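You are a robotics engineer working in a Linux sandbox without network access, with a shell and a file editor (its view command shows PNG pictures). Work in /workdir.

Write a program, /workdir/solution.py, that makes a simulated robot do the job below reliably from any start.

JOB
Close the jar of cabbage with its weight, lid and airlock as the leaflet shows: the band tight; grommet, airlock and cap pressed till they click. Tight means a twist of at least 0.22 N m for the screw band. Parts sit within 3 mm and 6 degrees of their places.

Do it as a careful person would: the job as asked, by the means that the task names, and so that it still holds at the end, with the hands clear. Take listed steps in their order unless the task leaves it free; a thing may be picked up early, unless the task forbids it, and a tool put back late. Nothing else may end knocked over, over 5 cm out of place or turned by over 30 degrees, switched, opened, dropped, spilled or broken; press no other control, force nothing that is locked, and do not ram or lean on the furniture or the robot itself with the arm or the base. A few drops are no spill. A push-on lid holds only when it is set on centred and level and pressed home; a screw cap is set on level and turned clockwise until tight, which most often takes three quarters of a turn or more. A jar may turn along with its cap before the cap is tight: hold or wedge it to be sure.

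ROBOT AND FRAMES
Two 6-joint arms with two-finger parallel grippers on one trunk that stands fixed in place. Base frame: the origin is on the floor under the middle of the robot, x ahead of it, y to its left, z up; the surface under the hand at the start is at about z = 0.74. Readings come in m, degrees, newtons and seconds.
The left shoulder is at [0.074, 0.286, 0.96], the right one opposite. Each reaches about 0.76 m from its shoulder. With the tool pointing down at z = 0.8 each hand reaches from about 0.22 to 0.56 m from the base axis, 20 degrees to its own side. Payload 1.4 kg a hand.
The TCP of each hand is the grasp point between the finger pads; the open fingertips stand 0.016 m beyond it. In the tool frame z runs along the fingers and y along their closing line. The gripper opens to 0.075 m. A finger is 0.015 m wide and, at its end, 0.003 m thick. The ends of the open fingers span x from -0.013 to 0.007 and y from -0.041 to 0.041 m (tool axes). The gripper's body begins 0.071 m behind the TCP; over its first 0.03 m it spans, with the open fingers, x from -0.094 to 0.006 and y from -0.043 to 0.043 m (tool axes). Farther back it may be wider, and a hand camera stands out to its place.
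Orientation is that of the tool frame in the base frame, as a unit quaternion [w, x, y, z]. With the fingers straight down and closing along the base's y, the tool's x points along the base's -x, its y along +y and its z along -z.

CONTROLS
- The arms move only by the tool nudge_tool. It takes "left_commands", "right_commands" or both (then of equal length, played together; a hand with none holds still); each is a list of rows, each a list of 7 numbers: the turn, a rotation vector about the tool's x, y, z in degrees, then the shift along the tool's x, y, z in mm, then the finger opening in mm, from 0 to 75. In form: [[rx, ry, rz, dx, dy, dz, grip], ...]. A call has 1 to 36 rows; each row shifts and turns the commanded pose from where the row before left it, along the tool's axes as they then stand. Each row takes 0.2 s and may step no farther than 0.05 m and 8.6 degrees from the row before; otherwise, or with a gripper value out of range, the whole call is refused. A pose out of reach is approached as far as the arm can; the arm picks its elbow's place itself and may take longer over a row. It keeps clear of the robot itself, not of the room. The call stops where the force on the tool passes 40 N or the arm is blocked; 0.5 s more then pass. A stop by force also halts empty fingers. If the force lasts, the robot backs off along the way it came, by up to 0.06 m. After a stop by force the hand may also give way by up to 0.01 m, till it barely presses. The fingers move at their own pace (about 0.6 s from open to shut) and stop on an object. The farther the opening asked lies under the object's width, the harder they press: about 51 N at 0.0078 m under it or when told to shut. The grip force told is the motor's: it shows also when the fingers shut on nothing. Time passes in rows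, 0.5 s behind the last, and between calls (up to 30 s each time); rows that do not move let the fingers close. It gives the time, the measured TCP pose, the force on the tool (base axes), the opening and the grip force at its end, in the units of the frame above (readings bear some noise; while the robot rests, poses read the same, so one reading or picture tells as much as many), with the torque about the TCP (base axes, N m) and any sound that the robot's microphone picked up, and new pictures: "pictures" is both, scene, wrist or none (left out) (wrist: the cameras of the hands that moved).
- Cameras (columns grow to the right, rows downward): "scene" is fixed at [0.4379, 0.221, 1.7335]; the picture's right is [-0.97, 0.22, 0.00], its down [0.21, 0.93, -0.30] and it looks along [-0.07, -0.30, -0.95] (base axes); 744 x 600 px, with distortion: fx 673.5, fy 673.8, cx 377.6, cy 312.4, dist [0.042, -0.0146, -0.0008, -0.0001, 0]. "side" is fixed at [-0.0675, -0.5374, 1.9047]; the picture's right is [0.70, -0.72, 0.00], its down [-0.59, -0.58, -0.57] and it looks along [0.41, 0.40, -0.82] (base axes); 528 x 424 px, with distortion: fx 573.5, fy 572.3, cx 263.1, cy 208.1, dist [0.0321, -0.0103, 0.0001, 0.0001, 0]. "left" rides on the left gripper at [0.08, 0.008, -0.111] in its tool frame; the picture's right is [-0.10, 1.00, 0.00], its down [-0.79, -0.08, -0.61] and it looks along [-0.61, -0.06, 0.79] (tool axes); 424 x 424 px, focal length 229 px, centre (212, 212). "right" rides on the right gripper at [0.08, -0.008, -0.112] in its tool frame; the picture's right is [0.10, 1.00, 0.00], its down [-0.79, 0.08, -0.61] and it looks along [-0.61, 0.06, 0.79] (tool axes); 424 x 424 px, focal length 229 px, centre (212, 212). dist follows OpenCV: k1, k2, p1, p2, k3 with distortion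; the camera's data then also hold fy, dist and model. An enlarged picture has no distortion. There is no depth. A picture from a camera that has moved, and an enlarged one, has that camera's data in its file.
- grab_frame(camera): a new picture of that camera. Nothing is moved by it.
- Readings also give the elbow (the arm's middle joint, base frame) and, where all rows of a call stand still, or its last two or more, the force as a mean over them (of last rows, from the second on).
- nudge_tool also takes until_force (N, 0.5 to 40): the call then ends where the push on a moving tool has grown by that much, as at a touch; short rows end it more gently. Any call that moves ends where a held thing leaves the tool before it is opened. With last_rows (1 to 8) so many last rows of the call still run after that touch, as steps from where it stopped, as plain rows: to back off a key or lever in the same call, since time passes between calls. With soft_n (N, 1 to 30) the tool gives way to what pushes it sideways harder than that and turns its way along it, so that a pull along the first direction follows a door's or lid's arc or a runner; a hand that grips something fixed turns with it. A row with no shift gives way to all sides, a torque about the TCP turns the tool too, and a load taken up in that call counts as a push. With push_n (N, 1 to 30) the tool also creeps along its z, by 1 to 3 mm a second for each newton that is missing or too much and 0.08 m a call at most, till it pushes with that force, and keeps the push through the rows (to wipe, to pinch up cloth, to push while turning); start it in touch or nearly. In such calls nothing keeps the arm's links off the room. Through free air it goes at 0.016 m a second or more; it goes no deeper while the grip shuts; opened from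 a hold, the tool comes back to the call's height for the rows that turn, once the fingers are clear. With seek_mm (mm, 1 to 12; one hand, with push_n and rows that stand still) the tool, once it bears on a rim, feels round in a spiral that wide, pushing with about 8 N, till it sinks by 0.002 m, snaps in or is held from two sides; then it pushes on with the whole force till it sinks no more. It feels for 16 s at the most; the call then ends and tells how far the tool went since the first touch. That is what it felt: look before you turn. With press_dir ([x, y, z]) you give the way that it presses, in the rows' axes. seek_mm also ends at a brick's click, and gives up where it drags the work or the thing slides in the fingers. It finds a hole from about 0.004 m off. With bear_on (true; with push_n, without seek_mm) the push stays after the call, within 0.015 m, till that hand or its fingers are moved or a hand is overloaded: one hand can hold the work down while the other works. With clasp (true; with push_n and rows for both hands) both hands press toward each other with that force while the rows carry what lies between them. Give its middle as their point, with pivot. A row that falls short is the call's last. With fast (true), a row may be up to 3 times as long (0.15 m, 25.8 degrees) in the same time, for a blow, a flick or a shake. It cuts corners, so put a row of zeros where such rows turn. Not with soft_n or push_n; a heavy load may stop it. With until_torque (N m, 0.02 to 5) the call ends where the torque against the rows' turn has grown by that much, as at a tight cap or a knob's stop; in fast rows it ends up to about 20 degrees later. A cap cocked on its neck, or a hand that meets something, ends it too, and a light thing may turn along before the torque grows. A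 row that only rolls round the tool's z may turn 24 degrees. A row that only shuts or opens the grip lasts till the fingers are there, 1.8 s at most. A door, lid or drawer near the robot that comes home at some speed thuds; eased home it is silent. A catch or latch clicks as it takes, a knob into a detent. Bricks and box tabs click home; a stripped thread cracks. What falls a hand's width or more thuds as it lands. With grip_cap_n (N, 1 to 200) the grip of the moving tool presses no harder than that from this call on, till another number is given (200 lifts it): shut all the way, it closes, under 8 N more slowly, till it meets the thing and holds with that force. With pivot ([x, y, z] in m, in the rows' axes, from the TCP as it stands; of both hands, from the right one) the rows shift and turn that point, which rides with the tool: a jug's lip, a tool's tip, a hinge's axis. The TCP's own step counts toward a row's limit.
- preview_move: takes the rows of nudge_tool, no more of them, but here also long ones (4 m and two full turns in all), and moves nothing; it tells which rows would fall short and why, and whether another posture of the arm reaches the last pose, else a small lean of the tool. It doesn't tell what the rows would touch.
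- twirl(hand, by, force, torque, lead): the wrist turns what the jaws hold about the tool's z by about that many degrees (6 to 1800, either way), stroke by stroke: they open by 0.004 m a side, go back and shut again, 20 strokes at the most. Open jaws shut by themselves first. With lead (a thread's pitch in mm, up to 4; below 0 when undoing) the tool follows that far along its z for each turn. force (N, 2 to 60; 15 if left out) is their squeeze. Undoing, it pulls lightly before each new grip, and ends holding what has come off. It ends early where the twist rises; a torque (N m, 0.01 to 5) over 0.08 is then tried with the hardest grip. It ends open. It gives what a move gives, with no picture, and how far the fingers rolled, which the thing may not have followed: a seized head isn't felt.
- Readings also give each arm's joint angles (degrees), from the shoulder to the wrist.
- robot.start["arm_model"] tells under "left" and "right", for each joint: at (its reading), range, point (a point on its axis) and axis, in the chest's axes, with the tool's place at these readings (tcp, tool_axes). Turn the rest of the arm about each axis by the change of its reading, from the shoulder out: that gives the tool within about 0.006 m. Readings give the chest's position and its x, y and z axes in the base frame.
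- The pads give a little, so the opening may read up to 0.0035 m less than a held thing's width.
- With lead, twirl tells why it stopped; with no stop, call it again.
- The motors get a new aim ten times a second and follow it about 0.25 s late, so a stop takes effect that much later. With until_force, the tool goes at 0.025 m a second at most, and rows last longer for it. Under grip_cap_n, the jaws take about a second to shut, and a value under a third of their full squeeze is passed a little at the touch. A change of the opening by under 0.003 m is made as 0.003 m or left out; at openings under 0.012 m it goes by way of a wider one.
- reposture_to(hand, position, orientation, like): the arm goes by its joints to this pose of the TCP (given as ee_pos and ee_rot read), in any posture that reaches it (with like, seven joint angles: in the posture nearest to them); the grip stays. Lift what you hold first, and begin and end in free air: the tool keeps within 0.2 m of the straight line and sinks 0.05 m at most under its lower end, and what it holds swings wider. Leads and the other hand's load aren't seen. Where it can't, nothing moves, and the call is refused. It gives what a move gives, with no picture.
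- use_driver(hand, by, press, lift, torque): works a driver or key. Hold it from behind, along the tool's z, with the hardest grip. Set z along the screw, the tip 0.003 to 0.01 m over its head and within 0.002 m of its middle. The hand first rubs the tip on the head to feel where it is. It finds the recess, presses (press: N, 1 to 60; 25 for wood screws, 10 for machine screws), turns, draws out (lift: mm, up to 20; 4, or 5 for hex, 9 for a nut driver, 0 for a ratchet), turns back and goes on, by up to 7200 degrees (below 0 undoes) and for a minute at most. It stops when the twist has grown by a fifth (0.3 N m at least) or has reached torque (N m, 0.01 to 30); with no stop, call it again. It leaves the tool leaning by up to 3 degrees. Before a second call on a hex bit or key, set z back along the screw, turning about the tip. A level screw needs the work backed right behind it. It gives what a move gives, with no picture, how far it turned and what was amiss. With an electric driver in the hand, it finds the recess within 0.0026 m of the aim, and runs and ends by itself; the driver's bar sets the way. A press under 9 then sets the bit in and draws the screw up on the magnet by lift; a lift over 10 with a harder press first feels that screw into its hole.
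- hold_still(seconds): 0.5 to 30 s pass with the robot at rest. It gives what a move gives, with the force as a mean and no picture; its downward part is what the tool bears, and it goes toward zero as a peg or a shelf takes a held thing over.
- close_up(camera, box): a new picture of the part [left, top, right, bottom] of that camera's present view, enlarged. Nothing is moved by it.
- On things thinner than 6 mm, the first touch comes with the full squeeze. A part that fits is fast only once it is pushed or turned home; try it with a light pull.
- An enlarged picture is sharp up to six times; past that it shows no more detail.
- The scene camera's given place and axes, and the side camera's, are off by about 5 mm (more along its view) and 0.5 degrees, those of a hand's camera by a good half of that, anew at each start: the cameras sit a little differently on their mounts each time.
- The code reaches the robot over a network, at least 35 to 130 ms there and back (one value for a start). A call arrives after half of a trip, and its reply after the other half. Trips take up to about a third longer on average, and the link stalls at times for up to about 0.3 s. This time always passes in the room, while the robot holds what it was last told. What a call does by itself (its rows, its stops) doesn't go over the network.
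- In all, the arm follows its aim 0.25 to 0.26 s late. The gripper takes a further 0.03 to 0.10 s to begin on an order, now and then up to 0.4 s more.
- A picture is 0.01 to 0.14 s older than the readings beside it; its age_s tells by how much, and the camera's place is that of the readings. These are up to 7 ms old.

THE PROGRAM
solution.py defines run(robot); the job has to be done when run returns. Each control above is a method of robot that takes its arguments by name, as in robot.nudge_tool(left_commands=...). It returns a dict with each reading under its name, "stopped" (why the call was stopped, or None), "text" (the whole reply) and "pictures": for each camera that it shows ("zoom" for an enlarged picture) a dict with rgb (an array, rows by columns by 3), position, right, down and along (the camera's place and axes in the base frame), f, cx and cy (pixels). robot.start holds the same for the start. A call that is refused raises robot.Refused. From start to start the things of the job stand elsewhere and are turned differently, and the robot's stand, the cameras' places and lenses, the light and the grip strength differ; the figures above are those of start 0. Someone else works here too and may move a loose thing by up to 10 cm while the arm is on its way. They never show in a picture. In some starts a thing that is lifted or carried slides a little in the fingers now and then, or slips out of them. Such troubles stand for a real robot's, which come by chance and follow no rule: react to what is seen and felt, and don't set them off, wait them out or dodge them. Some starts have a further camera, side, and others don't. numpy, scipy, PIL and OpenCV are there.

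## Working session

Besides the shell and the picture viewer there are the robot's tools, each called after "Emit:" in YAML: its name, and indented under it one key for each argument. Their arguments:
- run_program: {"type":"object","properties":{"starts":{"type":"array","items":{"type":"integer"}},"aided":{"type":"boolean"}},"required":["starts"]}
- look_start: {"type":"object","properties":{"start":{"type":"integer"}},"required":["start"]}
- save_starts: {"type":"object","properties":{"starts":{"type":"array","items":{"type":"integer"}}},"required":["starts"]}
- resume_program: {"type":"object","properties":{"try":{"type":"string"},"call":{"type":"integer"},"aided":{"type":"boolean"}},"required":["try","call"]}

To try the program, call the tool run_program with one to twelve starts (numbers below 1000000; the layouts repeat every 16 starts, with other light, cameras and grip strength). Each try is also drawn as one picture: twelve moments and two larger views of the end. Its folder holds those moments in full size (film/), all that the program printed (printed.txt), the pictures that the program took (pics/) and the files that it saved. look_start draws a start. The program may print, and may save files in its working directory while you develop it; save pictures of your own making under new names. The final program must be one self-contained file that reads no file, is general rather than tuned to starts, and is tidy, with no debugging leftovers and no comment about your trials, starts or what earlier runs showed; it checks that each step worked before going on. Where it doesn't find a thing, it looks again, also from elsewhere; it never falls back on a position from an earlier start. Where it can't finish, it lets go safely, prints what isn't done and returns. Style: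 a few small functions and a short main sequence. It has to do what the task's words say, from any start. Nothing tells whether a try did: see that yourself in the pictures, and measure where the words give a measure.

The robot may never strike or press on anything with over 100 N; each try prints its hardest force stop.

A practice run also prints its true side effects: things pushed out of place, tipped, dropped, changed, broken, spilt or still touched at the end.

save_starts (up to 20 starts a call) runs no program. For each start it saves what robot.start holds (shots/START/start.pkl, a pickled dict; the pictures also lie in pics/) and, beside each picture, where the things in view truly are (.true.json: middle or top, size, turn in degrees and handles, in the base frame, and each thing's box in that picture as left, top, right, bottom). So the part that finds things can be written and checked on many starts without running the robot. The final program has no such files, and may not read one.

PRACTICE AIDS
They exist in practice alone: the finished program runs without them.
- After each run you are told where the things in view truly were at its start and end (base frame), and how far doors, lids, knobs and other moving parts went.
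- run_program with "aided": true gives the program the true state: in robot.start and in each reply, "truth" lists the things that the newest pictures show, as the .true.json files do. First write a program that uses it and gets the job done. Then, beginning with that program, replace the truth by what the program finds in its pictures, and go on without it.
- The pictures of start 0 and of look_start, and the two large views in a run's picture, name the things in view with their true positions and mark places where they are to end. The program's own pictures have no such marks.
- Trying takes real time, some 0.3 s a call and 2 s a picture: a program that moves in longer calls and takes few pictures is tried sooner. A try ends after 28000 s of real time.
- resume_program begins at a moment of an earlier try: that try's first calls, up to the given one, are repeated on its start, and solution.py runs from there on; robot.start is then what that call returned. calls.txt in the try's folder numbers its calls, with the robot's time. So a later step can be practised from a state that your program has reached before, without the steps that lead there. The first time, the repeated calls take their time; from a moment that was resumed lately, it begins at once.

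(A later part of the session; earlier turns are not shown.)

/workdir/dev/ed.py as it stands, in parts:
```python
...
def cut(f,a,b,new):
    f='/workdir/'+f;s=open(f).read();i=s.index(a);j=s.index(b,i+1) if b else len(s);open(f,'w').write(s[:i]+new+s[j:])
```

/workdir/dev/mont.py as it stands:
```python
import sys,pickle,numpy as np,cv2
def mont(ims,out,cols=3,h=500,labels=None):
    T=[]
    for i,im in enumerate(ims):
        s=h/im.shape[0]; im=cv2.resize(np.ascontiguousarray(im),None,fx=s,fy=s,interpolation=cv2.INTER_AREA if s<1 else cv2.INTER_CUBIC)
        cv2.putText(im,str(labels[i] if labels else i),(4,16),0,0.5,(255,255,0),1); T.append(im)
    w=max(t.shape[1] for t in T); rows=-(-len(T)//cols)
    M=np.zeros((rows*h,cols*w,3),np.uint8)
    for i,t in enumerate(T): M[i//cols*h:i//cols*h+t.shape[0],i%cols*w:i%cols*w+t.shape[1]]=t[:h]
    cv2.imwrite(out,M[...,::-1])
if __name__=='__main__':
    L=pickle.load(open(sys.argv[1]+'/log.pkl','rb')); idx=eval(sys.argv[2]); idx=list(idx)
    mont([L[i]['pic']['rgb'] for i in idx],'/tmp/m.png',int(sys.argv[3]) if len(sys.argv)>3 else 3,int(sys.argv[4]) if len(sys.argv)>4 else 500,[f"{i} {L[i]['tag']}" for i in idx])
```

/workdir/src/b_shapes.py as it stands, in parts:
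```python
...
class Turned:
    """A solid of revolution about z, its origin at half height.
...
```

```bash
cd /workdir; cat src/c_view.py src/d_parts.py src/e_room.py
```

```text
# ---------------------------------------------------------------- fitting shapes to pictures

def likeness(rgb, colours, tolerance):
    """How near each pixel is to a range of colours, 0 to 1."""
    def features(c):
        return np.log(np.float32(c) + 8) @ np.float32([[1, 0, 0], [-1, -1, 0.15], [0, 1, 0]])
    pixels, ends, least = features(rgb), features(colours), np.inf
    for a, b in zip(ends[:-1], ends[1:]):
        nearest = a + np.clip((pixels - a) @ (b - a) / np.sum((b - a) ** 2), 0, 1)[..., None] * (b - a)
        least = np.minimum(least, norm(pixels - nearest) / (tolerance * (1 + 2.5 * norm(nearest[..., :2]))))
    return np.exp(-0.5 * least ** 2)


class View:
    """A picture without distortion, the camera's place, and the things that may hide others in it."""

    def __init__(self, picture, camera=None, screens=(), gains=1.0):
        given = frame(np.c_[picture['right'], picture['down'], picture['along']], picture['position'])
        camera = given if camera is None else camera
        self.R, self.eye, self.screens = rot(rotvec(camera[:3, :3])), camera[:3, 3], list(screens)
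        self.f, self.centre = picture['f'], np.array([picture['cx'], picture['cy']]) - 0.5
        self.rgb = cv2.GaussianBlur(picture['rgb'].astype(np.float32), (0, 0), 1.0) * np.float32(gains)
        self.extent, self.tint, self.maps = np.array(self.rgb.shape[1::-1]), np.ones_like(self.rgb[..., 0]), {}

    def favour(self, colours):
        """From now on edges count less where none of these colours is near."""
        self.maps, self.tint = {}, 0.4 + 0.6 * cv2.dilate(np.float32(likeness(self.rgb, colours, 0.07)), np.ones((9, 9)))
        return self

    def pixel(self, X):
        d = (X - self.eye) @ self.R
        return self.centre + self.f * d[..., :2] / np.maximum(d[..., 2:], 1e-3)

    def scale(self, X):
        return self.f / np.maximum((X - self.eye) @ self.R[:, 2], 1e-3)

    def ray(self, u):
        u = (u - self.centre) / self.f
        return np.concatenate([u, np.ones_like(u[..., :1])], -1) @ self.R.T

    def at_height(self, u, z):
        ray = self.ray(u)
        return self.eye + ray * (z - self.eye[2]) / np.minimum(ray[..., 2:], -1e-3)

    def box(self, centre, radius):
        """The part of the picture that shows a ball, or None."""
        u, r = self.pixel(centre), radius * self.scale(centre) / (unit(centre - self.eye) @ self.R[:, 2])
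        low, high = np.maximum(u - r, 0), np.minimum(u + r, self.extent)
        return [int(v) for v in (*low, *high)] if (high - low).min() > max(0.7 * r, 8) else None

    def outline(self, shape, T, screened=True):
        """A shape's edge points, their pixels, normals and weights, and the share that is in sight."""
        X, tangents, weights = shape.edges(carry(np.linalg.inv(T), self.eye))
        X, tangents = carry(T, X), tangents @ T[:3, :3].T
        u = self.pixel(X)
        normals = unit(self.pixel(X + 1e-4 * tangents) - u)[:, ::-1] * [-1, 1]
        seen = (np.abs(u - self.extent / 2) < self.extent / 2 - 4).all(1) | (not screened)
        for screen, S in self.screens if screened else ():
            P, eye = carry(np.linalg.inv(S), X), carry(np.linalg.inv(S), self.eye)
            sight = unit(eye - P)
            reach = np.linspace(-1.5, 1.5, 60) * screen.size - np.sum(P * sight, 1)[:, None]
            seen &= ~screen.contains(P[:, None] + sight[:, None] * np.maximum(reach, MM)[..., None]).any(1)
        return X[seen], u[seen], normals[seen], weights[seen], weights[seen].sum() / weights.sum()

    def crossings(self, u, normals, reach):
        """The four clearest edges along each normal: their offsets and strengths."""
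        steps = np.arange(-reach, reach + 1)
        line = np.float32(u[:, None] + np.arange(-reach - 5, reach + 6)[:, None] * normals[:, None])
        across = np.float32(normals[:, None, ::-1] * [-2.5, 2.5])
        profile = sum(cv2.remap(self.rgb, line + k * across, None, cv2.INTER_LINEAR, borderMode=cv2.BORDER_REPLICATE)
                      for k in (-1, 0, 1)) / 3
        slope = norm(profile[:, 2:] - profile[:, :-2]) / 2
        before, here, after = slope[:, 3:-5], slope[:, 4:-4], slope[:, 5:-3]
        offsets = steps + np.clip(0.5 * (before - after) / np.minimum(before - 2 * here + after, -1e-9), -0.5, 0.5)
        relief = np.maximum(here - np.minimum(slope[:, :-8], slope[:, 8:]), 0) / (profile[:, 5:-5].mean(2) + 40)
        strengths = (here >= before) * (here > after) * relief ** 2 / (relief ** 2 + 0.014 ** 2)
        best = np.argsort(-strengths, 1)[:, :4]
        return np.take_along_axis(offsets, best, 1), np.take_along_axis(strengths, best, 1)

    def directions(self, shrink):
        """Maps of how clearly an edge runs through each pixel, for twelve directions of its normal."""
        small = cv2.resize(np.log(self.rgb + 20), None, fx=shrink, fy=shrink, interpolation=cv2.INTER_AREA)
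        gx, gy = cv2.Sobel(small, -1, 1, 0) / 8, cv2.Sobel(small, -1, 0, 1) / 8
        xx, yy, xy = (gx * gx).sum(2), (gy * gy).sum(2), (gx * gy).sum(2)
        maps = [((xx - yy) * np.cos(t) + 2 * xy * np.sin(t)) / (xx + yy + 0.035 ** 2) for t in np.arange(12) * np.pi / 6]
        return np.maximum(np.float32(maps), 0) ** 2 * cv2.resize(self.tint, xx.shape[::-1], interpolation=cv2.INTER_AREA)


def belief(shift, tilt, spin=1e-4, axis=UP):
    """The information matrix of a pose known to within these spreads (m, rad)."""
    H = np.diag(np.r_[np.ones(3) / np.square(shift), np.ones(3) / tilt ** 2])
    H[3:, 3:] += np.outer(axis, axis) * (1 / spin ** 2 - 1 / tilt ** 2)
    return H


def difference(A, B):
    return np.r_[(A - B)[:3, 3], rotvec(A[:3, :3] @ B[:3, :3].T)]


Match = namedtuple('Match', 'pose share evidence')


def fit(view, shape, T, prior, home=None, slack=1.5 * MM):
    """Moves a shape from T on to the edges in view, held toward home by the prior."""
    home = T if home is None else home
    for stage in (1, 0.55, 0.3, 0.15):
        X, u, normals, weights, _ = view.outline(shape, T)
        if len(X) < 12:
            break
        spread = max(stage * slack * view.scale(T[:3, 3]), 1.0)
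        offsets, strengths = view.crossings(u, normals, int(2.5 * spread) + 2)
        d = (X - view.eye) @ view.R
        J = np.c_[normals, -np.sum(normals * d[:, :2], 1) / d[:, 2]] * view.f / d[:, 2:] @ view.R.T
        J, step = np.c_[J, np.cross(X - T[:3, 3], J)], np.zeros(6)
        for s in spread * np.array([1, 1, 0.85, 0.7, 0.7]):
            match = strengths * np.exp(-0.5 * ((offsets - (J @ step)[:, None]) / s) ** 2)
            total = match.sum(1) + 1e-9
            weighted = J.T * weights * total / (total + 0.25) * np.minimum(1, 1.5 * strengths.max(1)) / (9 * s * s)
            step = np.linalg.solve(weighted @ J + prior, weighted @ ((match * offsets).sum(1) / total) + prior @ difference(home, T))
        T = shifted(turned(T, step[3:], T[:3, 3]), step[:3])
    return judge(view, shape, T)


def judge(view, shape, T):
    """What share of a shape's edges the view shows, and by how much those outweigh the missing ones."""
    X, u, normals, weights, in_sight = view.outline(shape, T)
    if len(X) < 12:
        return Match(T, 0.0, -1.0)
    pitch = shape.step * view.scale(T[:3, 3])
    spread = max(0.13 * pitch, 1.0)
    offsets, strengths = view.crossings(u, normals, int(2.5 * spread) + 2)
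    match = (strengths * np.exp(-0.5 * (offsets / spread) ** 2)).max(1)
    apart = u[:, None] - u
    crowd = np.exp(-0.5 * (np.sum(apart * normals, 2) / (1.5 * spread)) ** 2 - 0.5 * (norm(apart) / pitch) ** 2)
    weights = weights / crowd.sum(1)
    return Match(T, match @ weights / weights.sum() * min(1, in_sight / 0.4), (match - 0.3) @ weights * shape.step / shape.size)


def sweep(view, shape, poses, reach, grain=0.45):
    """Slides each pose across the picture to where its edges match best; gives them, the best first."""
    scale = view.scale(poses[0][:3, 3])
    shrink = round(min(1, 1 / (grain * shape.step * scale)), 2)
    maps = view.maps[shrink] = view.maps[shrink] if shrink in view.maps else view.directions(shrink)
    r = int(reach * scale * shrink) + 1
    limit, maps = np.array(maps.shape[:0:-1]) + r, np.pad(maps, ((0, 0), (2 * r + 1,) * 2, (2 * r + 1,) * 2))
    found = []
    for T in poses:
        _, u, normals, weights, _ = view.outline(shape, T, screened=False)
        way = np.round(np.arctan2(normals[:, 1], normals[:, 0]) * 12 / np.pi).astype(int) % 12
        u = np.clip(np.round((u + 0.5) * shrink - 0.5), -r - 1, limit).astype(int) + r + 1
        score = np.zeros((2 * r + 1, 2 * r + 1), np.float32)
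        for (x, y), k, w in zip(u.tolist(), way.tolist(), weights.tolist()):
            score += w * maps[k, y:y + 2 * r + 1, x:x + 2 * r + 1]
        offset = (np.array(np.unravel_index(score.argmax(), score.shape))[::-1] - r) / shrink
        found.append((score.max() / weights.sum(), shifted(T, view.R[:, :2] @ offset / view.scale(T[:3, 3]))))
    return [T for _, T in sorted(found, key=lambda entry: -entry[0])]


# ---------------------------------------------------------------- the things of the job

SHAPES = {
    'jar': Turned([(0, 0, -1), (48, 0, 0), (48, 99, 0), (26, 122, 0.3), (26, 162, 0.6), (22.5, 162, -1), (22.5, 140, -1),
                   (21, 140, 1), (0, 140, 0)], [(48, 0, 115), (28, 115, 162)],
                  [(0, 0), (45, 0), (45, 100), (21, 122), (21, 140), (0, 140)]),
    'weight': Turned([(0, 0, 0), (18.3, 0, 0), (20.3, 0.8, 0), (21, 2.4, 0), (21, 8, 0), (20.3, 10.2, 0), (18.3, 11, 0),
                      (7, 11, 0.4), (7, 19.2, 0), (6.3, 20.6, 0), (5, 21.1, 0), (0, 21.1, 0)], [(21, 0, 11), (7, 11, 21)]),
    'ring': Turned([(19, 0, 0.7), (20.7, 0, 0.7), (21.5, 5, 0.3), (26, 5, 0.7), (26, 9, 0.7), (19, 9, 0.7)],
                   [(21.5, 0, 5), (26, 5, 9)]),
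    'lid': Turned([(7.9, 0, 0.7), (17.5, 0, 0.7), (18, 5, 0.3), (26, 5, 0.7), (26, 7, 0.7), (12.5, 7, 0.5),
                   (12.5, 16, 0.7), (7.9, 16, 0.7)], [(18, 0, 5), (26, 5, 7), (12.5, 7, 16)]),
    'band': Turned([(28, 0, 0.7), (30, 0, 0.7), (30, 18.3, 0), (29.2, 21, 0.7), (21.1, 21, 0.7), (21.1, 18, 0.7),
                    (27.5, 18, 0.1)], [(30, 0, 21)]),
    'grommet': Turned([(5, 0, 0.7), (6.3, 0, 0.7), (7.5, 3, 0), (7.5, 8, 0.3), (10.3, 8, 0.7), (10.3, 16.7, 0.7), (5.6, 16.7, 0.7)],
                      [(7.5, 0, 8), (10.3, 8, 17)]),
    'body': Turned([(0, 0, 0), (3.1, 0, 0.3), (4.5, 1.8, 0), (4.5, 14, 0.3), (12, 14, 0.6), (17, 20, 0.7), (17, 74, 0.5),
                    (14.2, 74, 0.5), (14.2, 20, -1), (3.8, 20, 0), (3.8, 53.4, 0), (2.8, 56, 0.8), (0, 56, 0)],
                   [(4.5, 0, 14), (14, 14, 17), (17, 17, 74)],
                   [(0, 0), (3.1, 0), (4.5, 1.8), (4.5, 14), (12, 14), (17, 20), (3.8, 20), (3.8, 53.4), (2.8, 56), (0, 56)]),
    'bell': Turned([(9, 0, 0.7), (11, 0, 0.7), (11, 30, 0), (10.7, 31.7, 0.3), (9.6, 32, 0), (0, 32, 0), (0, 30, 0),
                    (9, 30, 0)], [(11, 0, 32)]),
    'cap': Turned([(17.5, 0, 0.7), (20.5, 0, 0.7), (20.5, 11, 0), (20.35, 12.1, 0.7), (0, 12.1, 0), (0, 9, 0),
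                   (17.5, 9, 0.2)], [(20.5, 0, 12)]),
    'lid board': Board(0.18), 'airlock board': Board(0.14), 'leaflet': Leaflet()}

PARTS = ['weight', 'ring', 'lid', 'band', 'grommet', 'body', 'bell', 'cap']
BOARDS = ['lid board', 'airlock board']
RESTS = {'weight': [0, 143, 180], 'ring': [0, 180], 'lid': [0, 180], 'band': [0, 90, 180], 'grommet': [0, 63, 90, 180],
         'body': [0, 90, 180], 'bell': [0, 90, 180], 'cap': [0, 90, 180]}  # tilts at which they lie on the flat
WOOD = np.array([210, 183, 143])
COLOURS = {  # from shade to glare, in a light in which the boards look like WOOD
    'jar': [(70, 35, 52), (135, 70, 105), (200, 150, 178)],
    'weight': [(150, 135, 105), (205, 190, 155), (223, 207, 176), (232, 224, 208)],
    'ring': [(150, 65, 22), (205, 105, 45), (227, 143, 83), (228, 175, 135)],
    'lid': [(70, 68, 66), (140, 136, 130), (231, 226, 216), (250, 250, 250)],
    'band': [(80, 60, 18), (128, 98, 29), (200, 165, 70), (233, 221, 177)],
    'grommet': [(20, 18, 17), (45, 42, 40), (100, 94, 88)],
    'body': [(120, 128, 128), (166, 176, 173), (235, 235, 232)],
    'bell': [(35, 65, 100), (81, 131, 174), (125, 167, 192), (174, 195, 210)],
    'cap': [(130, 25, 20), (196, 59, 42), (225, 129, 119), (230, 175, 168)],
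    'leaflet': [(150, 148, 142), (235, 231, 222)],
    **dict.fromkeys(BOARDS, [(70, 52, 32), (150, 125, 90), WOOD, (226, 206, 175)])}


# ---------------------------------------------------------------- what stands where

class Room(dict):
    """The known poses of the things, by name."""

    def gap(self, P, skip=()):
        """How far points are from the table and from the things on it."""
        gap = P[..., 2] - TABLE
        for name, T in self.items():
            if name not in skip:
                near = norm(P - T[:3, 3]) < SHAPES[name].size + 0.05
                gap[near] = np.minimum(gap[near], SHAPES[name].gap(carry(np.linalg.inv(T), P[near])))
        return gap

    def ground(self):
        return Room({name: self[name] for name in BOARDS if name in self})

    def props(self, name, T):
        """How many other things a part touches, the table counted in."""
        P = carry(T, SHAPES[name].hull)
        gaps = [SHAPES[other].gap(carry(np.linalg.inv(S), P)) for other, S in self.items() if other != name]
        return sum(gap.min() < 4 * MM for gap in gaps + [P[:, 2] - TABLE])

    def rested(self, name, T, eye):
        """The pose, moved along the line of sight till the thing lies on the table or on a board."""
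        shape, down = SHAPES[name], unit(T[:3, 3] - eye)
        if name not in PARTS:
            return shifted(T, down * (TABLE + shape.height / 2 - T[2, 3]) / down[2])
        hull = shape.hull
        if name in ('grommet', 'body') and T[2, 2] > 0.98 and self.ground().gap(T[None, :3, 3] * [1, 1, 0] + UP * (TABLE + 0.009)) < 0:
            hull = hull[norm(hull[:, :2]) > shape.bulk[0, 0] + MM]
        steps = np.arange(-0.05, 0.05, 0.5 * MM)[:, None] * down
        free = self.ground().gap(carry(T, hull) + steps[:, None]).min(1) > -0.6 * MM
        return shifted(T, steps[max(np.argmin(np.r_[free, False]) - 2, 0)])


def silhouette(view, X):
    mask = np.zeros(view.rgb.shape[:2], np.uint8)
    return cv2.fillConvexPoly(mask, cv2.convexHull(np.clip(view.pixel(X), -9999, 9999).astype(np.int32)), 1) > 0


def balance(view, room):
    """The gains that make the boards in view look like WOOD."""
    tops = [silhouette(view, carry(room[b], SHAPES[b].hull)) for b in BOARDS if b in room]
    pixels = view.rgb[np.any(tops, 0) & (likeness(view.rgb, COLOURS[BOARDS[0]], 0.08) > 0.3)] if tops else []
    return WOOD / np.median(pixels, 0) if len(pixels) > 300 else np.ones(3)


def plain(view, region, tolerance):
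    """How near each pixel is to the commonest colour of a region, in light or shade."""
    return likeness(view.rgb, np.median(view.rgb[region], 0) * np.array([[0.3], [1.1]]), tolerance)


def spots(view, room, name):
    """Points on the table where the colour of a thing stands out, the likeliest first."""
    shape, far = SHAPES[name], 0.9 if name == 'leaflet' else 0.78
    area = silhouette(view, np.array([[x, y, TABLE] for x in (0.15, far) for y in (-0.6, 0.6)]))
    if not area.any():
        return
    background = plain(view, area, 0.04)
    _, labels, sizes, _ = cv2.connectedComponentsWithStats(cv2.erode(np.uint8(background > 0.4), np.ones((3, 3))))
    large = np.isin(labels, 1 + np.flatnonzero(sizes[1:, 4] > 0.2 * sizes[1:, 4].max(initial=0)))
    if large.any():
        area &= cv2.fillConvexPoly(np.zeros(area.shape, np.uint8), cv2.convexHull(cv2.findNonZero(np.uint8(large))), 1) > 0
    for other, T in room.items():
        covered = silhouette(view, carry(T, SHAPES[other].hull * 1.08))
        if other in BOARDS and name not in BOARDS and covered.any():
            background = np.maximum(background, plain(view, covered, 0.025) * cv2.dilate(np.uint8(covered), np.ones((7, 7))))
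        elif other != name:
            area &= ~covered
    width = (0.04 if name == 'jar' else shape.size) * view.scale(np.array([0.45, 0, TABLE]))
    score = area * likeness(view.rgb, COLOURS[name], 0.045 if name in PARTS else 0.07) * (1 - background)
    score = cv2.GaussianBlur(np.float32(score), (0, 0), 0.45 * width)
    while score.max() > 0.06:
        u = np.unravel_index(score.argmax(), score.shape)[::-1]
        yield view.at_height(np.array(u, float), TABLE + (0.018 if name in PARTS else shape.height / 2))
        cv2.circle(score, tuple(map(int, u)), int(1.5 * width), 0, -1)


def attitudes(name):
    """The orientations in which a thing may be found."""
    if name not in PARTS:
        return rot(np.outer({'jar': [0], 'leaflet': np.arange(-60, 61, 2)}.get(name, np.arange(0, 90, 2)), UP) * RAD)
    tilts = np.linspace(0, np.pi, 2 * int(np.clip(SHAPES[name].size / 0.0035, 5, 10)) + 1)
    axes = [np.sin(t) * heading(az) + np.cos(t) * UP for t in tilts
            for az in np.linspace(0, 2 * np.pi, 1 + int(2 * len(tilts) * np.sin(t)), endpoint=False)]
    return posed(np.zeros(3), np.array(axes))[:, :3, :3]


def polish(view, room, name, T):
    """Fits a part that rests on the table to a view from afar, and marks down poses in which it would hardly stay."""
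    shape = SHAPES[name]
    if abs(T[2, 2]) < 0.999:
        T = fit(view, shape, T, belief(0.006, 0.2, axis=T[:3, 2]), slack=2 * MM).pose
    axis, sway, tilt = T[:3, 2], 0.1, angle(T[:3, 2], UP) / RAD
    rest = min(RESTS[name], key=lambda r: abs(r - tilt))
    if abs(rest - tilt) < 13:
        axis, sway = unit(axis * [1, 1, 0]) * np.sin(rest * RAD) + UP * np.cos(rest * RAD), 0.02 if rest % 180 else 0.005
    T = sweep(view, shape, [room.rested(name, posed(T[:3, 3], axis), view.eye)], 2 * MM, 0.2)[0]
    match = fit(view, shape, T, belief([0.01, 0.01, 0.001], sway, axis=axis), slack=0.8 * MM)
    if sway < 0.1:
        odds = 0.9 if rest > 90 else 1.0
    else:
        odds = 0.8 if room.props(name, match.pose) > 1 else 0.4
    return match._replace(evidence=match.evidence - (1 - odds) * abs(match.evidence))


def recognise(view, room, name, spot):
    """The pose of a thing near a spot that suits the view best."""
    shape = SHAPES[name]
    if name == 'leaflet':
        view.rgb = cv2.morphologyEx(view.rgb, cv2.MORPH_CLOSE, np.ones((9, 9)))
    if name not in ('body', 'jar'):
        view.favour(COLOURS[name])
    poses = sweep(view, shape, frame(attitudes(name), spot), min(0.9 * shape.size, 0.15))
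    tried = [T for T in poses if abs(T[2, 2]) > 0.999 and name in PARTS]
    for T in poses[:80]:
        if len(tried) < (14 if name in PARTS else 4) and all(norm(difference(T, S) * np.repeat([250, 3], 3)) > 1 for S in tried):
            tried.append(T)
    if name in PARTS:
        matches = [polish(view, room, name, T) for T in tried]
    else:
        prior = belief([0.02, 0.02, 1e-4], 1e-4, 1e-4 if name == 'jar' else 0.1)
        matches = [fit(view, shape, room.rested(name, T, view.eye), prior, slack=shape.step) for T in tried]
    return max(matches, key=lambda match: match.evidence)
```

```bash
cd /workdir; for f in dev/lib.py dev/ed.py dev/s1.py dev/s1.sh dev/s2.py dev/bad.py dev/p1.py dev/p2.py dev/p3.py; do echo "#### $f"; cat $f; done
```

```text
#### dev/lib.py
import glob,pickle,sys,json,time,os
for _f in sorted(glob.glob('/workdir/src/*.py')): exec(compile(open(_f).read(),_f,'exec'))
sys.path.insert(0,'/workdir/dev')
from mont import mont
np.set_printoptions(precision=2,suppress=True,linewidth=200)
TN={'fermenting jar':'jar','clay weight':'weight','sealing ring':'ring','pierced lid':'lid','screw band':'band','rubber grommet':'grommet','airlock body':'body','float bell':'bell','airlock cap':'cap','lid board':'lid board','airlock board':'airlock board','airlock leaflet':'leaflet'}
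def truth(n):
    t={}
    for k in (n%16,n%16+16):
        for f in glob.glob(f'/workdir/shots/{k}/pics/*.true.json'):
            t.update({TN[x['name']]:x for x in json.load(open(f))['things'] if x['name'] in TN})
    return t
def overlay(v,items,crop=None,z=1,gamma=0.7):
    im=cv2.resize((255*(v.rgb/255.)**gamma).astype(np.uint8),None,fx=z,fy=z,interpolation=cv2.INTER_CUBIC)
    for sh,T in items:
        X,u,n,w,_=v.outline(sh,T)
        for p,k in zip((u+.5)*z-.5,w): cv2.circle(im,tuple(np.round(p*16).astype(int)),10,(0,255,0) if k>=1 else (255,0,255),-1,cv2.LINE_AA,4)
    if crop:
        sh,T=items[0];r=sh.size*v.scale(T[:3,3])*crop*z;c=v.pixel(T[:3,3])*z
        im=cv2.warpAffine(im,np.array([[1,0,int(r-c[0])],[0,1,int(r-c[1])]],float),(int(2*r),int(2*r)))
    return im
def grid(v,T,R,H,k=8,gamma=.7):
    a=T[:3,2];e=unit(np.cross(a,v.eye-T[:3,3]));r,h=np.meshgrid(np.arange(-R*k,R*k)/k,np.arange((H+5)*k,-5*k,-1)/k)
    u=v.pixel(T[:3,3]+(r[...,None]*e+(h[...,None]-H/2)*a)*MM).astype(np.float32)
    im=cv2.remap((255*(v.rgb/255)**gamma).astype(np.uint8),u,None,cv2.INTER_CUBIC)
    for hh in range(0,int(H)+5,5):
        y=int((H+5-hh)*k);cv2.putText(im,str(hh),(0,y+4),0,.4,(255,255,0))
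        for rr in range(-int(R//5)*5,int(R),5): cv2.circle(im,(int((R+rr)*k),y),1,(255,0,0),-1)
    return im
def sub(f,a,b):
    s=open(f).read();assert a in s,(f,a);open(f,'w').write(s.replace(a,b))
def dots(v,sh,T,crop=1.25,size=330,more=()):
    z=size/(2*crop*sh.size*v.scale(T[:3,3]));c=v.pixel(T[:3,3]);A=np.array([[z,0,size/2-c[0]*z],[0,z,size/2-c[1]*z]])
    im=cv2.warpAffine(np.clip(255*(v.rgb/255)**.8,0,255).astype(np.uint8),A,(size,size),flags=cv2.INTER_CUBIC)
    for sh,T in [(sh,T),*more]:
      X,u,n,w,_=v.outline(sh,T)
      if len(X)==0: continue
      sp=max(.13*sh.step*v.scale(T[:3,3]),1);o,s=v.crossings(u,n,int(2.5*sp)+2);m=(s*np.exp(-.5*(o/sp)**2)).max(1)
      for p,k in zip(u@A[:,:2].T+A[:,2],m): cv2.circle(im,tuple(np.round(p*16).astype(int)),20,(int(255*(1-k)),int(255*k),0),-1,cv2.LINE_AA,4)
    return im
#### dev/ed.py
def sub(f,a,b):
    f='/workdir/'+f;s=open(f).read();assert a in s,(f,a);open(f,'w').write(s.replace(a,b))
def cut(f,a,b,new):
    f='/workdir/'+f;s=open(f).read();i=s.index(a);j=s.index(b,i+1) if b else len(s);open(f,'w').write(s[:i]+new+s[j:])
#### dev/s1.py
exec(open('/workdir/dev/lib.py').read())
cv2.setNumThreads(1)
cam=os.environ.get('CAM','scene');ims=[];lab=[]
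for n in map(int,sys.argv[1:]):
    L=[e for e in pickle.load(open(f'/workdir/runs/009_start{n}/log.pkl','rb')) if e['cam']==cam];tr=truth(n)
    over=View(L[0]['pic']);room=Room();t0=time.time();line=[]
    def shoot(spot,name):
        r=max(.06,SHAPES[name].size*1.3)
        for e in L[1:]:
            v=View(e['pic'],gains=gains)
            if (TN[e['tag']]==name or (name in PARTS and TN[e['tag']] in PARTS)) and norm(v.pixel(spot)-v.extent/2)/v.scale(spot)<.45*r: return v
        return View(L[0]['pic'],gains=gains)
    for name in BOARDS+['leaflet','jar','cap','bell','ring','band','lid','weight','body','grommet']:
        gains=balance(View(L[0]['pic']),room);over=View(L[0]['pic'],gains=gains);res=[]
        for k,spot in zip(range(4),spots(over,room,name)):
            T,q,ev=recognise(shoot(spot,name),room,name,spot);res.append((q,k,T))
            if name in tr and norm((T[:3,3]-tr[name]['centre'])[:2])<.025 and not os.environ.get('ALL'): break
            if name=='leaflet': break
        if not res: line.append(f'{name} NONE');continue
        q,k,T=max(res,key=lambda r:r[0]);room[name]=T
        if name in tr:
            d=(T[:3,3]-tr[name]['centre'])*1000
            if name=='lid board': d0=d*[1,1,0]
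            ti=angle(T[:3,2],UP)/RAD-tr[name]['tilt']
            bad=norm(d-d0)>11 or abs(ti)>7
            line.append(f"{name[:4]} {q:.2f}"+(f"#{k}" if k else '')+(f"({max(r[0] for r in res if r[1]!=k):.2f})" if len(res)>1 else '')+(f" BAD{(d-d0).round()}{ti:.0f}" if bad else ''))
            if bad and name in PARTS: ims.append(overlay(shoot(np.array(tr[name]['centre']),name),[(SHAPES[name],T)],1.4,2));lab.append(f'{n} {name} {q:.2f}')
        else: line.append(f'leaf {q:.2f}')
    print(n,round(time.time()-t0),' '.join(line),flush=True)
    cv2.imwrite(f'/tmp/o{n}.png',overlay(over,[(SHAPES[k],T) for k,T in room.items()])[...,::-1])
if ims: pickle.dump((ims,lab),open(f'/tmp/bad{sys.argv[1]}.pkl','wb'))
#### dev/s1.sh
cd /workdir; export OMP_NUM_THREADS=1 OPENBLAS_NUM_THREADS=1; rm -f /tmp/bad*.pkl; python3 dev/s1.py 32 33 34 35 36 37 & python3 dev/s1.py 38 39 40 42 43 46; wait
#### dev/s2.py
exec(open('/workdir/dev/lib.py').read())
ims=[];lab=[]
def dots(v,sh,T,crop=1.25,size=330):
    z=size/(2*crop*sh.size*v.scale(T[:3,3]));c=v.pixel(T[:3,3]);A=np.array([[z,0,size/2-c[0]*z],[0,z,size/2-c[1]*z]])
    im=cv2.warpAffine(np.clip(255*(v.rgb/255)**.8,0,255).astype(np.uint8),A,(size,size),flags=cv2.INTER_CUBIC)
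    X,u,n,w,_=v.outline(sh,T);sp=max(.13*sh.step*v.scale(T[:3,3]),1);o,s=v.crossings(u,n,int(2.5*sp)+2);m=(s*np.exp(-.5*(o/sp)**2)).max(1)
    for p,k in zip(u@A[:,:2].T+A[:,2],m): cv2.circle(im,tuple(np.round(p*16).astype(int)),22,(int(255*(1-k)),int(255*k),0),-1,cv2.LINE_AA,4)
    return im
for a in sys.argv[1:]:
    n,name=a.split(':');n=int(n)
    L=[e for e in pickle.load(open(f'/workdir/runs/009_start{n}/log.pkl','rb')) if e['cam']=='scene'];tr=truth(n);room=Room();over=View(L[0]['pic'])
    for b in BOARDS: room[b]=recognise(over,room,b,np.array(tr[b]['centre'])).pose
    g=balance(over,room);v=View([e for e in L if TN.get(e['tag'])==name][0]['pic'],gains=g);c=np.array(tr[name]['centre']);sh=SHAPES[name]
    best=recognise(v,room,name,c);ti=tr[name]['tilt']*RAD
    P=[posed(c,np.sin(ti)*heading(p)+np.cos(ti)*UP) for p in np.arange(0,6.28,0.2 if np.sin(ti)>.01 else 7)]
    true=max((polish(v,room,name,T) for T in sweep(v,sh,P,0.018)[:4]),key=lambda m:m.evidence)
    for m in(best,true): ims.append(dots(v,sh,m.pose));lab.append(f'{a} t{angle(m.pose[:3,2],UP)/RAD:.0f} {m.share:.2f} {m.evidence:.2f}')
mont(ims,'/tmp/m.png',6,300,lab)
#### dev/bad.py
exec(open('/workdir/dev/lib.py').read())
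I=[];B=[]
for f in sorted(glob.glob('/tmp/bad*.pkl')):
    a,b=pickle.load(open(f,'rb'));I+=a;B+=b
k=[i for i in range(len(I)) if len(sys.argv)<2 or any(w in B[i] for w in sys.argv[1:])][:24]
mont([I[i] for i in k],'/tmp/m.png',6,260,[B[i] for i in k])
#### dev/p1.py
import pickle,contextlib
np.set_printoptions(precision=3,suppress=True,linewidth=200)
class A:
    def __init__(s,robot,side):
        s.r=robot;s.side=side;s.last=robot.start;s.q=ik(side,read_pose(s.last,side));s.log=[]
    def go(s,q,grip=0,tag='',step=0.035,**kw):
        n=1
        while True:
            T=fk(s.side,s.q+np.linspace(0,1,n+1)[:,None]*(q-s.q));D=np.linalg.inv(T[:-1])@T[1:]
            rows=np.c_[rotvec(D[:,:3,:3])/RAD,D[:,:3,3]/MM,np.full(n,grip)]
            if norm(rows[:,:3]).max()<7 and norm(rows[:,3:6]).max()<step*1000: break
            n+=1
        for i in range(0,n,36): s.last=s.r.nudge_tool(**{s.side+'_commands':rows[i:i+36].tolist()},**kw)
        s.q=q;s.rec(tag)
    def rec(s,tag):
        s.m=ik(s.side,read_pose(s.last,s.side));s.w=np.r_[s.last[s.side+'_force'],s.last[s.side+'_ft_torque']]
        s.log.append((tag,s.q,s.m,s.w,s.last['text'][:3000] if s.last['stopped'] else None))
def run(robot):
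  rng=np.random.default_rng(0);out={}
  for side,sg in SIDES.items():
    a=A(robot,side)
    for k,(az,lean,p) in enumerate([(20,30,(0.42,0.42,0.9)),(-20,55,(0.55,0.35,1.05))]):
        q0=ik(side,frame(leaning(az*sg*RAD,lean*RAD),np.array(p)*[1,sg,1]));a.go(q0,tag='big')
        for i in range(25): a.go(a.q+rng.normal(0,0.35*RAD,6)+0.15*(q0-a.q),tag=f'r{k}')
        a.last=robot.hold_still(seconds=3);a.rec('wait')
    T=frame(leaning(20*sg*RAD,30*RAD),[0.44,0.44*sg,0.80]);a.go(ik(side,T),tag='big')
    for i in range(22):
        T=shifted(T,[0,0,-0.005]);a.go(ik(side,T),tag='down')
        if a.last['stopped'] or norm(a.w[:3])>25: break
    for i in range(10):
        T=shifted(T,[0,0,0.005]);a.go(ik(side,T),tag='up')
    a.go(ik(side,shifted(T,[0,0,0.15])),tag='big')
    out[side]=a.log
  pickle.dump(out,open('log.pkl','wb'))
#### dev/p2.py
import pickle,contextlib
np.set_printoptions(precision=3,suppress=True,linewidth=200)
class A:
    def __init__(s,robot,side):
        s.r=robot;s.side=side;s.last=robot.start;s.q=ik(side,read_pose(s.last,side));s.log=[]
    def go(s,q,grip=0,tag='',step=0.035,**kw):
        n=1
        while True:
            T=fk(s.side,s.q+np.linspace(0,1,n+1)[:,None]*(q-s.q));D=np.linalg.inv(T[:-1])@T[1:]
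            rows=np.c_[rotvec(D[:,:3,:3])/RAD,D[:,:3,3]/MM,np.full(n,grip)]
            if norm(rows[:,:3]).max()<7 and norm(rows[:,3:6]).max()<step*1000: break
            n+=1
        for i in range(0,n,36): s.last=s.r.nudge_tool(**{s.side+'_commands':rows[i:i+36].tolist()},**kw)
        s.q=q;s.rec(tag)
    def rec(s,tag):
        s.m=ik(s.side,read_pose(s.last,s.side));s.w=np.r_[s.last[s.side+'_force'],s.last[s.side+'_ft_torque']]
        s.log.append((tag,s.q,s.m,s.w,s.last['text'][:3000] if s.last['stopped'] else None))

KP=np.array([80,80,80,10,10,10.])
def run(robot):
 with open('out.txt','w') as f, contextlib.redirect_stdout(f):
  for (side,sg),lean in zip(SIDES.items(),(35,50)):
    a=A(robot,side)
    T=frame(leaning(20*sg*RAD,lean*RAD),[0.55,0.46*sg,0.95]);a.go(ik(side,T),tag='big')
    T=shifted(T,[0,0,-0.17]);a.go(ik(side,T),tag='big')
    for i in range(22):
        T=shifted(T,[0,0,-0.004]);a.go(ik(side,T),tag='down')
        if (fk(side,a.m)-T)[2,3]>0.011: break
    q0=a.m.copy();J=jacobian(side,q0);print(q0/RAD)
    for F in (2,4,8,12,16,20,24,28,32,36,40,44,30,15,0):
        a.go(q0+J[:3].T@(-F*UP)/KP,tag='F')
        print(F,a.q/RAD,(a.m-q0)/RAD,(fk(side,a.m)-fk(side,q0))[:3,3]*1000,a.w,a.last['stopped'])
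        if a.last['stopped'] or 'short' in a.last['text']: print(a.last['text'][:700]);break
    a.go(a.q+ik(side,shifted(fk(side,a.m),[0,0,0.15]))-a.m,tag='big');print((a.q-a.m)/RAD)
#### dev/p3.py
import pickle,contextlib
exec(open('/workdir/dev/p1.py').read().split('def run')[0])
def run(robot):
  L=[]
  for side in('right','left'):
    a=A(robot,side);a.go(np.radians([80*SIDES[side],-15,95,70,0,0]),grip=75)
  def pic(cam,box,tag):
    r=robot.close_up(camera=cam,box=box);L.append(dict(cam=cam,tag=tag,pic=r['pictures']['zoom'],truth=r['truth']));return r
  for cam in('scene','side'):
    if cam not in robot.start['pictures']: continue
    base=View(robot.start['pictures'][cam]);r=pic(cam,[0,0,*base.extent.tolist()],'all')
    for t in r['truth']:
        big=max(t['size'])>.1
        if cam=='side' and big: continue
        b=base.box(np.array(t['centre']),np.linalg.norm(t['size'][:2])*.65 if big else .06)
        if b: pic(cam,b,t['name'])
  pickle.dump(L,open('log.pkl','wb'))
```

View /workdir/start0/pics/000_scene.png

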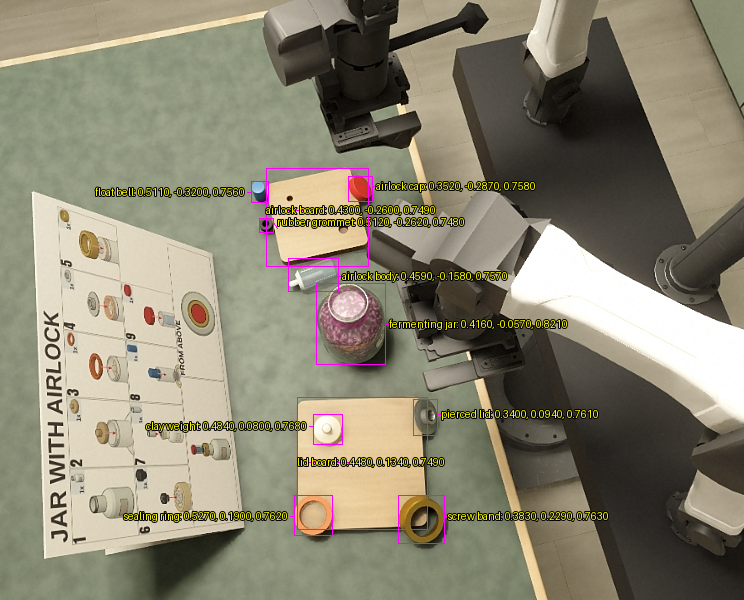

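```bash
cd /workdir; cat shots/10/pics/*scene*.true.json; ls shots/10/pics
```

```text
{"time_s": 0.0, "things": [{"name": "fermenting jar", "centre": [0.491, 0.033, 0.821], "size": [0.096, 0.096, 0.162], "yaw": 24.0, "tilt": 0, "foot_top_z": [0.74, 0.902], "box": [282, 272, 338, 377]}, {"name": "clay weight", "centre": [0.485, 0.172, 0.768], "size": [0.042, 0.042, 0.021], "yaw": -84.0, "tilt": 0, "foot_top_z": [0.758, 0.779], "box": [221, 388, 255, 422]}, {"name": "sealing ring", "centre": [0.454, 0.286, 0.762], "size": [0.052, 0.052, 0.009], "yaw": -164.0, "tilt": 0, "foot_top_z": [0.758, 0.767], "box": [150, 458, 195, 503]}, {"name": "pierced lid", "centre": [0.393, 0.163, 0.766], "size": [0.052, 0.052, 0.016], "yaw": -84.0, "tilt": 0, "foot_top_z": [0.758, 0.773], "box": [265, 436, 308, 479]}, {"name": "float bell", "centre": [0.434, -0.144, 0.774], "size": [0.022, 0.022, 0.032], "yaw": 45.0, "tilt": 0, "foot_top_z": [0.758, 0.79], "box": [449, 276, 467, 301]}, {"name": "screw band", "centre": [0.384, 0.254, 0.768], "size": [0.06, 0.06, 0.021], "yaw": -84.0, "tilt": 0, "foot_top_z": [0.758, 0.779], "box": [200, 483, 254, 538]}, {"name": "rubber grommet", "centre": [0.394, -0.124, 0.758], "size": [0.021, 0.02, 0.017], "yaw": -90.0, "tilt": 0, "foot_top_z": [0.75, 0.767], "box": [457, 314, 474, 331]}, {"name": "airlock body", "centre": [0.493, -0.259, 0.757], "size": [0.034, 0.034, 0.074], "yaw": -99.0, "tilt": 90, "foot_top_z": [0.74, 0.774], "box": [466, 190, 496, 235]}, {"name": "airlock cap", "centre": [0.372, -0.19, 0.764], "size": [0.041, 0.041, 0.012], "yaw": 33.0, "tilt": 0, "foot_top_z": [0.758, 0.77], "box": [498, 290, 530, 321]}, {"name": "airlock board", "centre": [0.43, -0.16, 0.749], "size": [0.14, 0.14, 0.018], "yaw": -90.0, "tilt": 0, "foot_top_z": [0.74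, 0.758], "box": [431, 228, 538, 360]}, {"name": "lid board", "centre": [0.434, 0.213, 0.749], "size": [0.18, 0.18, 0.018], "yaw": -84.0, "tilt": 0, "foot_top_z": [0.74, 0.758], "box": [133, 363, 335, 565]}]}000_left.json
000_left.png
000_left.true.json
000_right.json
000_right.png
000_right.true.json
000_scene.json
000_scene.png
000_scene.true.json
000_side.json
000_side.png
000_side.true.json
```

```bash
cd /workdir; python3 - <<'E'
import sys;sys.path.insert(0,'dev')
from ed import *
cut('src/d_parts.py',"    'weight': Turned(","    'lid board': Board",'''    'weight': Turned([(0, 0, 0), (18.6, 0, 0), (20.1, 0.6, 0), (21, 2, 0), (21, 9.3, 0), (20.1, 10.7, 0), (18.6, 11.2, 0),
                      (7, 11.2, 0.4), (7, 19.6, 0), (6.4, 20.8, 0), (5, 21.3, 0), (0, 21.3, 0)], [(21, 0, 11), (7, 11, 21)]),
    'ring': Turned([(19, 0, 0.7), (20.1, 0, 0.7), (21.5, 5, 0.3), (26, 5, 0.7), (26, 9, 0.7), (19, 9, 0.7)],
                   [(21.5, 0, 5), (26, 5, 9)]),
    'lid': Turned([(8, 0, 0.7), (17, 0, 0.7), (18, 5, 0.3), (26, 5, 0.7), (26, 6.9, 0.7), (12.5, 6.9, 0.5),
                   (12.5, 15.9, 0.7), (8, 15.9, 0.7)], [(18, 0, 5), (26, 5, 7), (12.5, 7, 16)]),
    'band': Turned([(27.9, 0, 0.7), (30, 0, 0.7), (30, 17, 0), (29.1, 21, 0.7), (21.1, 21, 0.7), (21.1, 18, 0.7),
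                    (27.5, 18, 0.1)], [(30, 0, 21)]),
    'grommet': Turned([(4.6, 0, 0.7), (6.1, 0, 0.7), (6.95, 2.8, 0), (6.95, 7.9, 0.3), (10.3, 7.9, 0.7), (10.3, 16.7, 0.7),
                       (5.7, 16.7, 0.7)], [(7, 0, 8), (10.3, 8, 17)]),
    'body': Turned([(0, 0, 0), (3.1, 0, 0.3), (4.4, 1.8, 0), (4.4, 14, 0.3), (12, 14, 0.6), (17, 20, 0.7), (17, 74, 0.5),
                    (14.2, 74, 0.5), (14.2, 20, -1), (3.9, 20, 0), (3.9, 53.4, 0), (2.8, 56, 0.8), (0, 56, 0)],
                   [(4.5, 0, 14), (14, 14, 17), (17, 17, 74)],
                   [(0, 0), (3.1, 0), (4.4, 1.8), (4.4, 14), (12, 14), (17, 20), (3.9, 20), (3.9, 53.4), (2.8, 56), (0, 56)]),
    'bell': Turned([(9, 0, 0.7), (11, 0, 0.7), (11, 30, 0), (10.85, 31.7, 0.3), (9.6, 32, 0), (0, 32, 0), (0, 30, 0),
                    (9, 30, 0)], [(11, 0, 32)]),
    'cap': Turned([(18.4, 0, 0.7), (20.5, 0, 0.7), (20.5, 11, 0), (20.3, 12.1, 0.7), (0, 12.1, 0), (0, 9, 0),
                   (17.5, 9, 0.2)], [(20.5, 0, 12)]),
''')
E
bash dev/s1.sh
```

```text
38 15 lid  0.72 airl 0.77 leaf 0.58 jar 0.32 cap 0.71 bell 0.48 ring 0.62 band 0.55 lid 0.67 weig 0.54 BAD[-1.  4.  2.]143 body 0.69 grom 0.85
32 19 lid  0.84 airl 0.89 leaf 0.46 jar 0.41 cap 0.81 bell 0.70#1(0.55) BAD[-2.  3.  4.]37 ring 0.79 band 0.74 lid 0.50#2(0.48) BAD[ 273. -230.    5.]48 weig 0.67 BAD[-3.  0.  3.]144 body 0.67 grom 0.63
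39 14 lid  0.85 airl 0.95 leaf 0.55 BAD[21.  8. -1.]0 jar 0.45 cap 0.71 bell 0.58 ring 0.84 band 0.85 lid 0.70 weig 0.67 body 0.59 BAD[5. 2. 6.]-20 grom 0.58
33 16 lid  0.86 airl 0.92 leaf 0.51 jar 0.35 cap 0.71 bell 0.52 ring 0.76 band 0.62#1(0.21) lid 0.76 weig 0.52 body 0.62 grom 0.70
40 14 lid  0.79 airl 0.89 leaf 0.70 jar 0.42 cap 0.71 bell 0.41 BAD[3. 0. 1.]180 ring 0.74 band 0.55 lid 0.75 weig 0.65#1(0.59) body 0.40 BAD[22.  4.  0.]-1 grom 0.53
34 14 lid  0.77 airl 0.83 leaf 0.37 jar 0.44 cap 0.88 bell 0.66 ring 0.73 band 0.76 lid 0.70 weig 0.68 body 0.68 grom 0.54 BAD[-0. -5.  7.]44
42 14 lid  0.79 airl 0.78 leaf 0.65 jar 0.33 cap 0.60 bell 0.46 ring 0.69 band 0.54 lid 0.56 weig 0.47 body 0.63 grom 0.76
35 14 lid  0.80 airl 0.87 leaf 0.63 jar 0.35 cap 0.54 BAD[ 6.  5. 20.]40 bell 0.42 BAD[-0.  1.  0.]180 ring 0.79 band 0.71 lid 0.71 weig 0.62 body 0.67 grom 0.72 BAD[-2.  0.  2.]14
43 14 lid  0.78 airl 0.81 leaf 0.68 jar 0.41 cap 0.58 bell 0.44 BAD[-3.  2.  0.]180 ring 0.69 band 0.67 lid 0.69 weig 0.54 BAD[-2. -2.  3.]143 body 0.77 grom 0.66
36 16 lid  0.91 airl 0.91 leaf 0.64 jar 0.42 cap 0.80 bell 0.67 ring 0.79 band 0.82#1(0.26) lid 0.82 weig 0.58 body 0.68 grom 0.49
46 15 lid  0.79 airl 0.88 leaf 0.60 jar 0.38 cap 0.68 bell 0.75 ring 0.72 band 0.72 lid 0.71 weig 0.72 body 0.77 grom 0.67#1(0.48)
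37 14 lid  0.87 airl 0.87 leaf 0.64 jar 0.37 cap 0.75 bell 0.48 ring 0.81 band 0.75 lid 0.77 weig 0.60 BAD[-3.  1.  3.]143 body 0.61 grom 0.56
```

```bash
cd /workdir; cat dev/t7.py; cat dev/t5.py
```

```text
from vis0 import *
exec(open('base0.py').read()+open('ik0.py').read())
from mont import mont
from scipy.optimize import least_squares
import glob
obs=[]
for d in sorted(glob.glob('../runs/006_start*')):
    L=pickle.load(open(d+'/log.pkl','rb'))
    for e in L[:6]:
        side=e['cam'];v=View(e['pic']);T=pose(e['state'],side);C=np.linalg.inv(T)@frame(v.R,v.o)
        v.R,v.o=C[:3,:3],C[:3,3]
        obs.append((d[-7:],side,e['state'][side+'_width'],v))
for side in SIDE:
    print(side,np.mean([o[3].o for o in obs if o[1]==side],0)*1000,np.std([o[3].o for o in obs if o[1]==side],0)*1000,np.mean([o[3].R for o in obs if o[1]==side],0).T)
print([(o[3].o*1000).round(2) for o in obs[:3]],[o[2] for o in obs[:6]])
P=np.array([[6,0.2,15.5],[6,2.3,15.5],[5.5,7,1.5],[4,17,-25], [-4,0,15.5],[-25,0,-9]],float)
segs=[(0,1,3),(1,2,14),(2,3,20),(4,5,10)]
def model(P,w):
    X=[];T=[]
    for s in(1,-1):
        Q=(P+[0,w*500,0])*[1,s,1]/1000
        for a,b,n in segs:
            t=(np.arange(n)+.7)/(n+.4); X.append(Q[a]+t[:,None]*(Q[b]-Q[a])); T.append(np.tile(unit(Q[b]-Q[a]),(n,1)))
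    return np.concatenate(X),np.concatenate(T)
keys=sorted({o[:2] for o in obs}); off=np.zeros((len(keys),3))
for it in range(5):
    M=[]
    for ki,key in enumerate(keys):
        group=[o for o in obs if o[:2]==key]
        if it<=1:
            o=group[1];v=o[3];X,T=model(P,o[2]);best=None
            for dz in(-.006,-.003,0,.003,.006):
                X1=X+v.R[:,2]*dz;c=X1.mean(0);sc,d=slide(v,maps(v,c,0.0004),X1,T,np.ones(len(X)),30)
                if best is None or sc>best[0]: best=sc,v.R[:,2]*dz+v.R[:,:2]@d/v.scale(c)
            off[ki]=best[1]*1000
        for o in group:
            v=o[3];X,T=model(P,o[2]);u,n=v.normals(X+off[ki]/1000,T);D=[12,8,5,3,3][it];pos,st=v.peaks(u,n,D)
            k=(st*np.exp(-.5*(pos/D)**2)).argmax(1);i=np.arange(len(k));ok=(st[i,k]>.6)&(u.min(1)>5)&(u.max(1)<418)
            if o[2]<0.02: ok&=np.tile(np.arange(47)<37,2)
            M.append((ki,o,ok,u+pos[i,k][:,None]*n,n))
    def res(x):
        Q=x[:18].reshape(6,3);f=x[18:].reshape(-1,3)
        r=[((o[3].px(model(Q,o[2])[0]+f[ki]/1000)-m)*n).sum(1)[ok] for ki,o,ok,m,n in M]
        return np.r_[np.concatenate(r),(Q-P).ravel()/3,f.ravel()/2.5,f.mean(0)*50]
    s=least_squares(res,np.r_[P.ravel(),off.ravel()],loss='soft_l1',f_scale=0.5,max_nfev=12)
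    P=s.x[:18].reshape(6,3);off=s.x[18:].reshape(-1,3)
    print(it,np.median(np.abs(s.fun)),len(s.fun))
print(P.round(2));print(off.std(0),np.abs(off).max(0))
ims=[]
for ki,o,ok,m,n in M[:6]:
    im=cv2.resize(o[3].rgb,None,fx=1.5,fy=1.5)
    for u in o[3].px(model(P,o[2])[0]+off[ki]/1000): cv2.circle(im,tuple(((u+.5)*1.5).astype(int)),1,(255,0,0),-1)
    ims.append(im[80:450])
mont(ims[:3],'/tmp/m.png',3,370)
exec(open('base0.py').read()+open('ik0.py').read())
from scipy.optimize import least_squares
D=pickle.load(open('/tmp/cal.pkl','rb'))
G={}
for d in D: G.setdefault(d[:2],[]).append(d)
def se(x): return frame(rot(x[3:]),x[:3])
def model(kind,side,q,Tr,x):
    P=Tr
    if 'j' in kind: P=fk(side,q+x[:6])@np.linalg.inv(fk(side,q))@Tr
    if 'w' in kind: B=frame(np.eye(3),[.06,.3*SIDE[side],.8]); P=B@se(x[9:15])@np.linalg.inv(B)@P
    if 'a' in kind: B=frame(rot([0,0,q[0]]),[.06,.3*SIDE[side],.8]); P=B@se(x[15:21])@np.linalg.inv(B)@P
    if 'r' in kind: B=frame(rot([0,0,q[0]]),P[:3,3]); P=B@se(x[21:27])@np.linalg.inv(B)@P
    return P@frame(np.eye(3),x[6:9])
for kind in ('j','w','a','r','jw','ja','jr'):
  for (run,side),g in G.items():
    if len(g)<8: continue
    def res(x):
        r=[]
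        for _,_,q,Tr,Tt,C in g:
            P=model(kind,side,q,Tr,x)
            r+=list((P-Tt)[:3,3]/0.001)+list(np.degrees(Ro.from_matrix(P[:3,:3]@Tt[:3,:3].T).as_rotvec())/0.3)
        return np.r_[r,x[:6]/0.05,x[6:9]/0.003,x[9:]/0.05]
    s=least_squares(res,np.zeros(27),loss='soft_l1')
    r=s.fun[:-27].reshape(-1,6); x=s.x
    ex=[np.r_[x[i:i+3]*1000,np.degrees(x[i+3:i+6])].round(1) for i,k in((9,'w'),(15,'a'),(21,'r')) if k in kind]
    print(kind,run[4:],side,np.degrees(x[:6]).round(1) if 'j' in kind else '',(x[6:9]*1000).round(1),*ex,'rms',r[:,:3].std(0).round(1),(r[:,3:].std(0)*.3).round(2))
```

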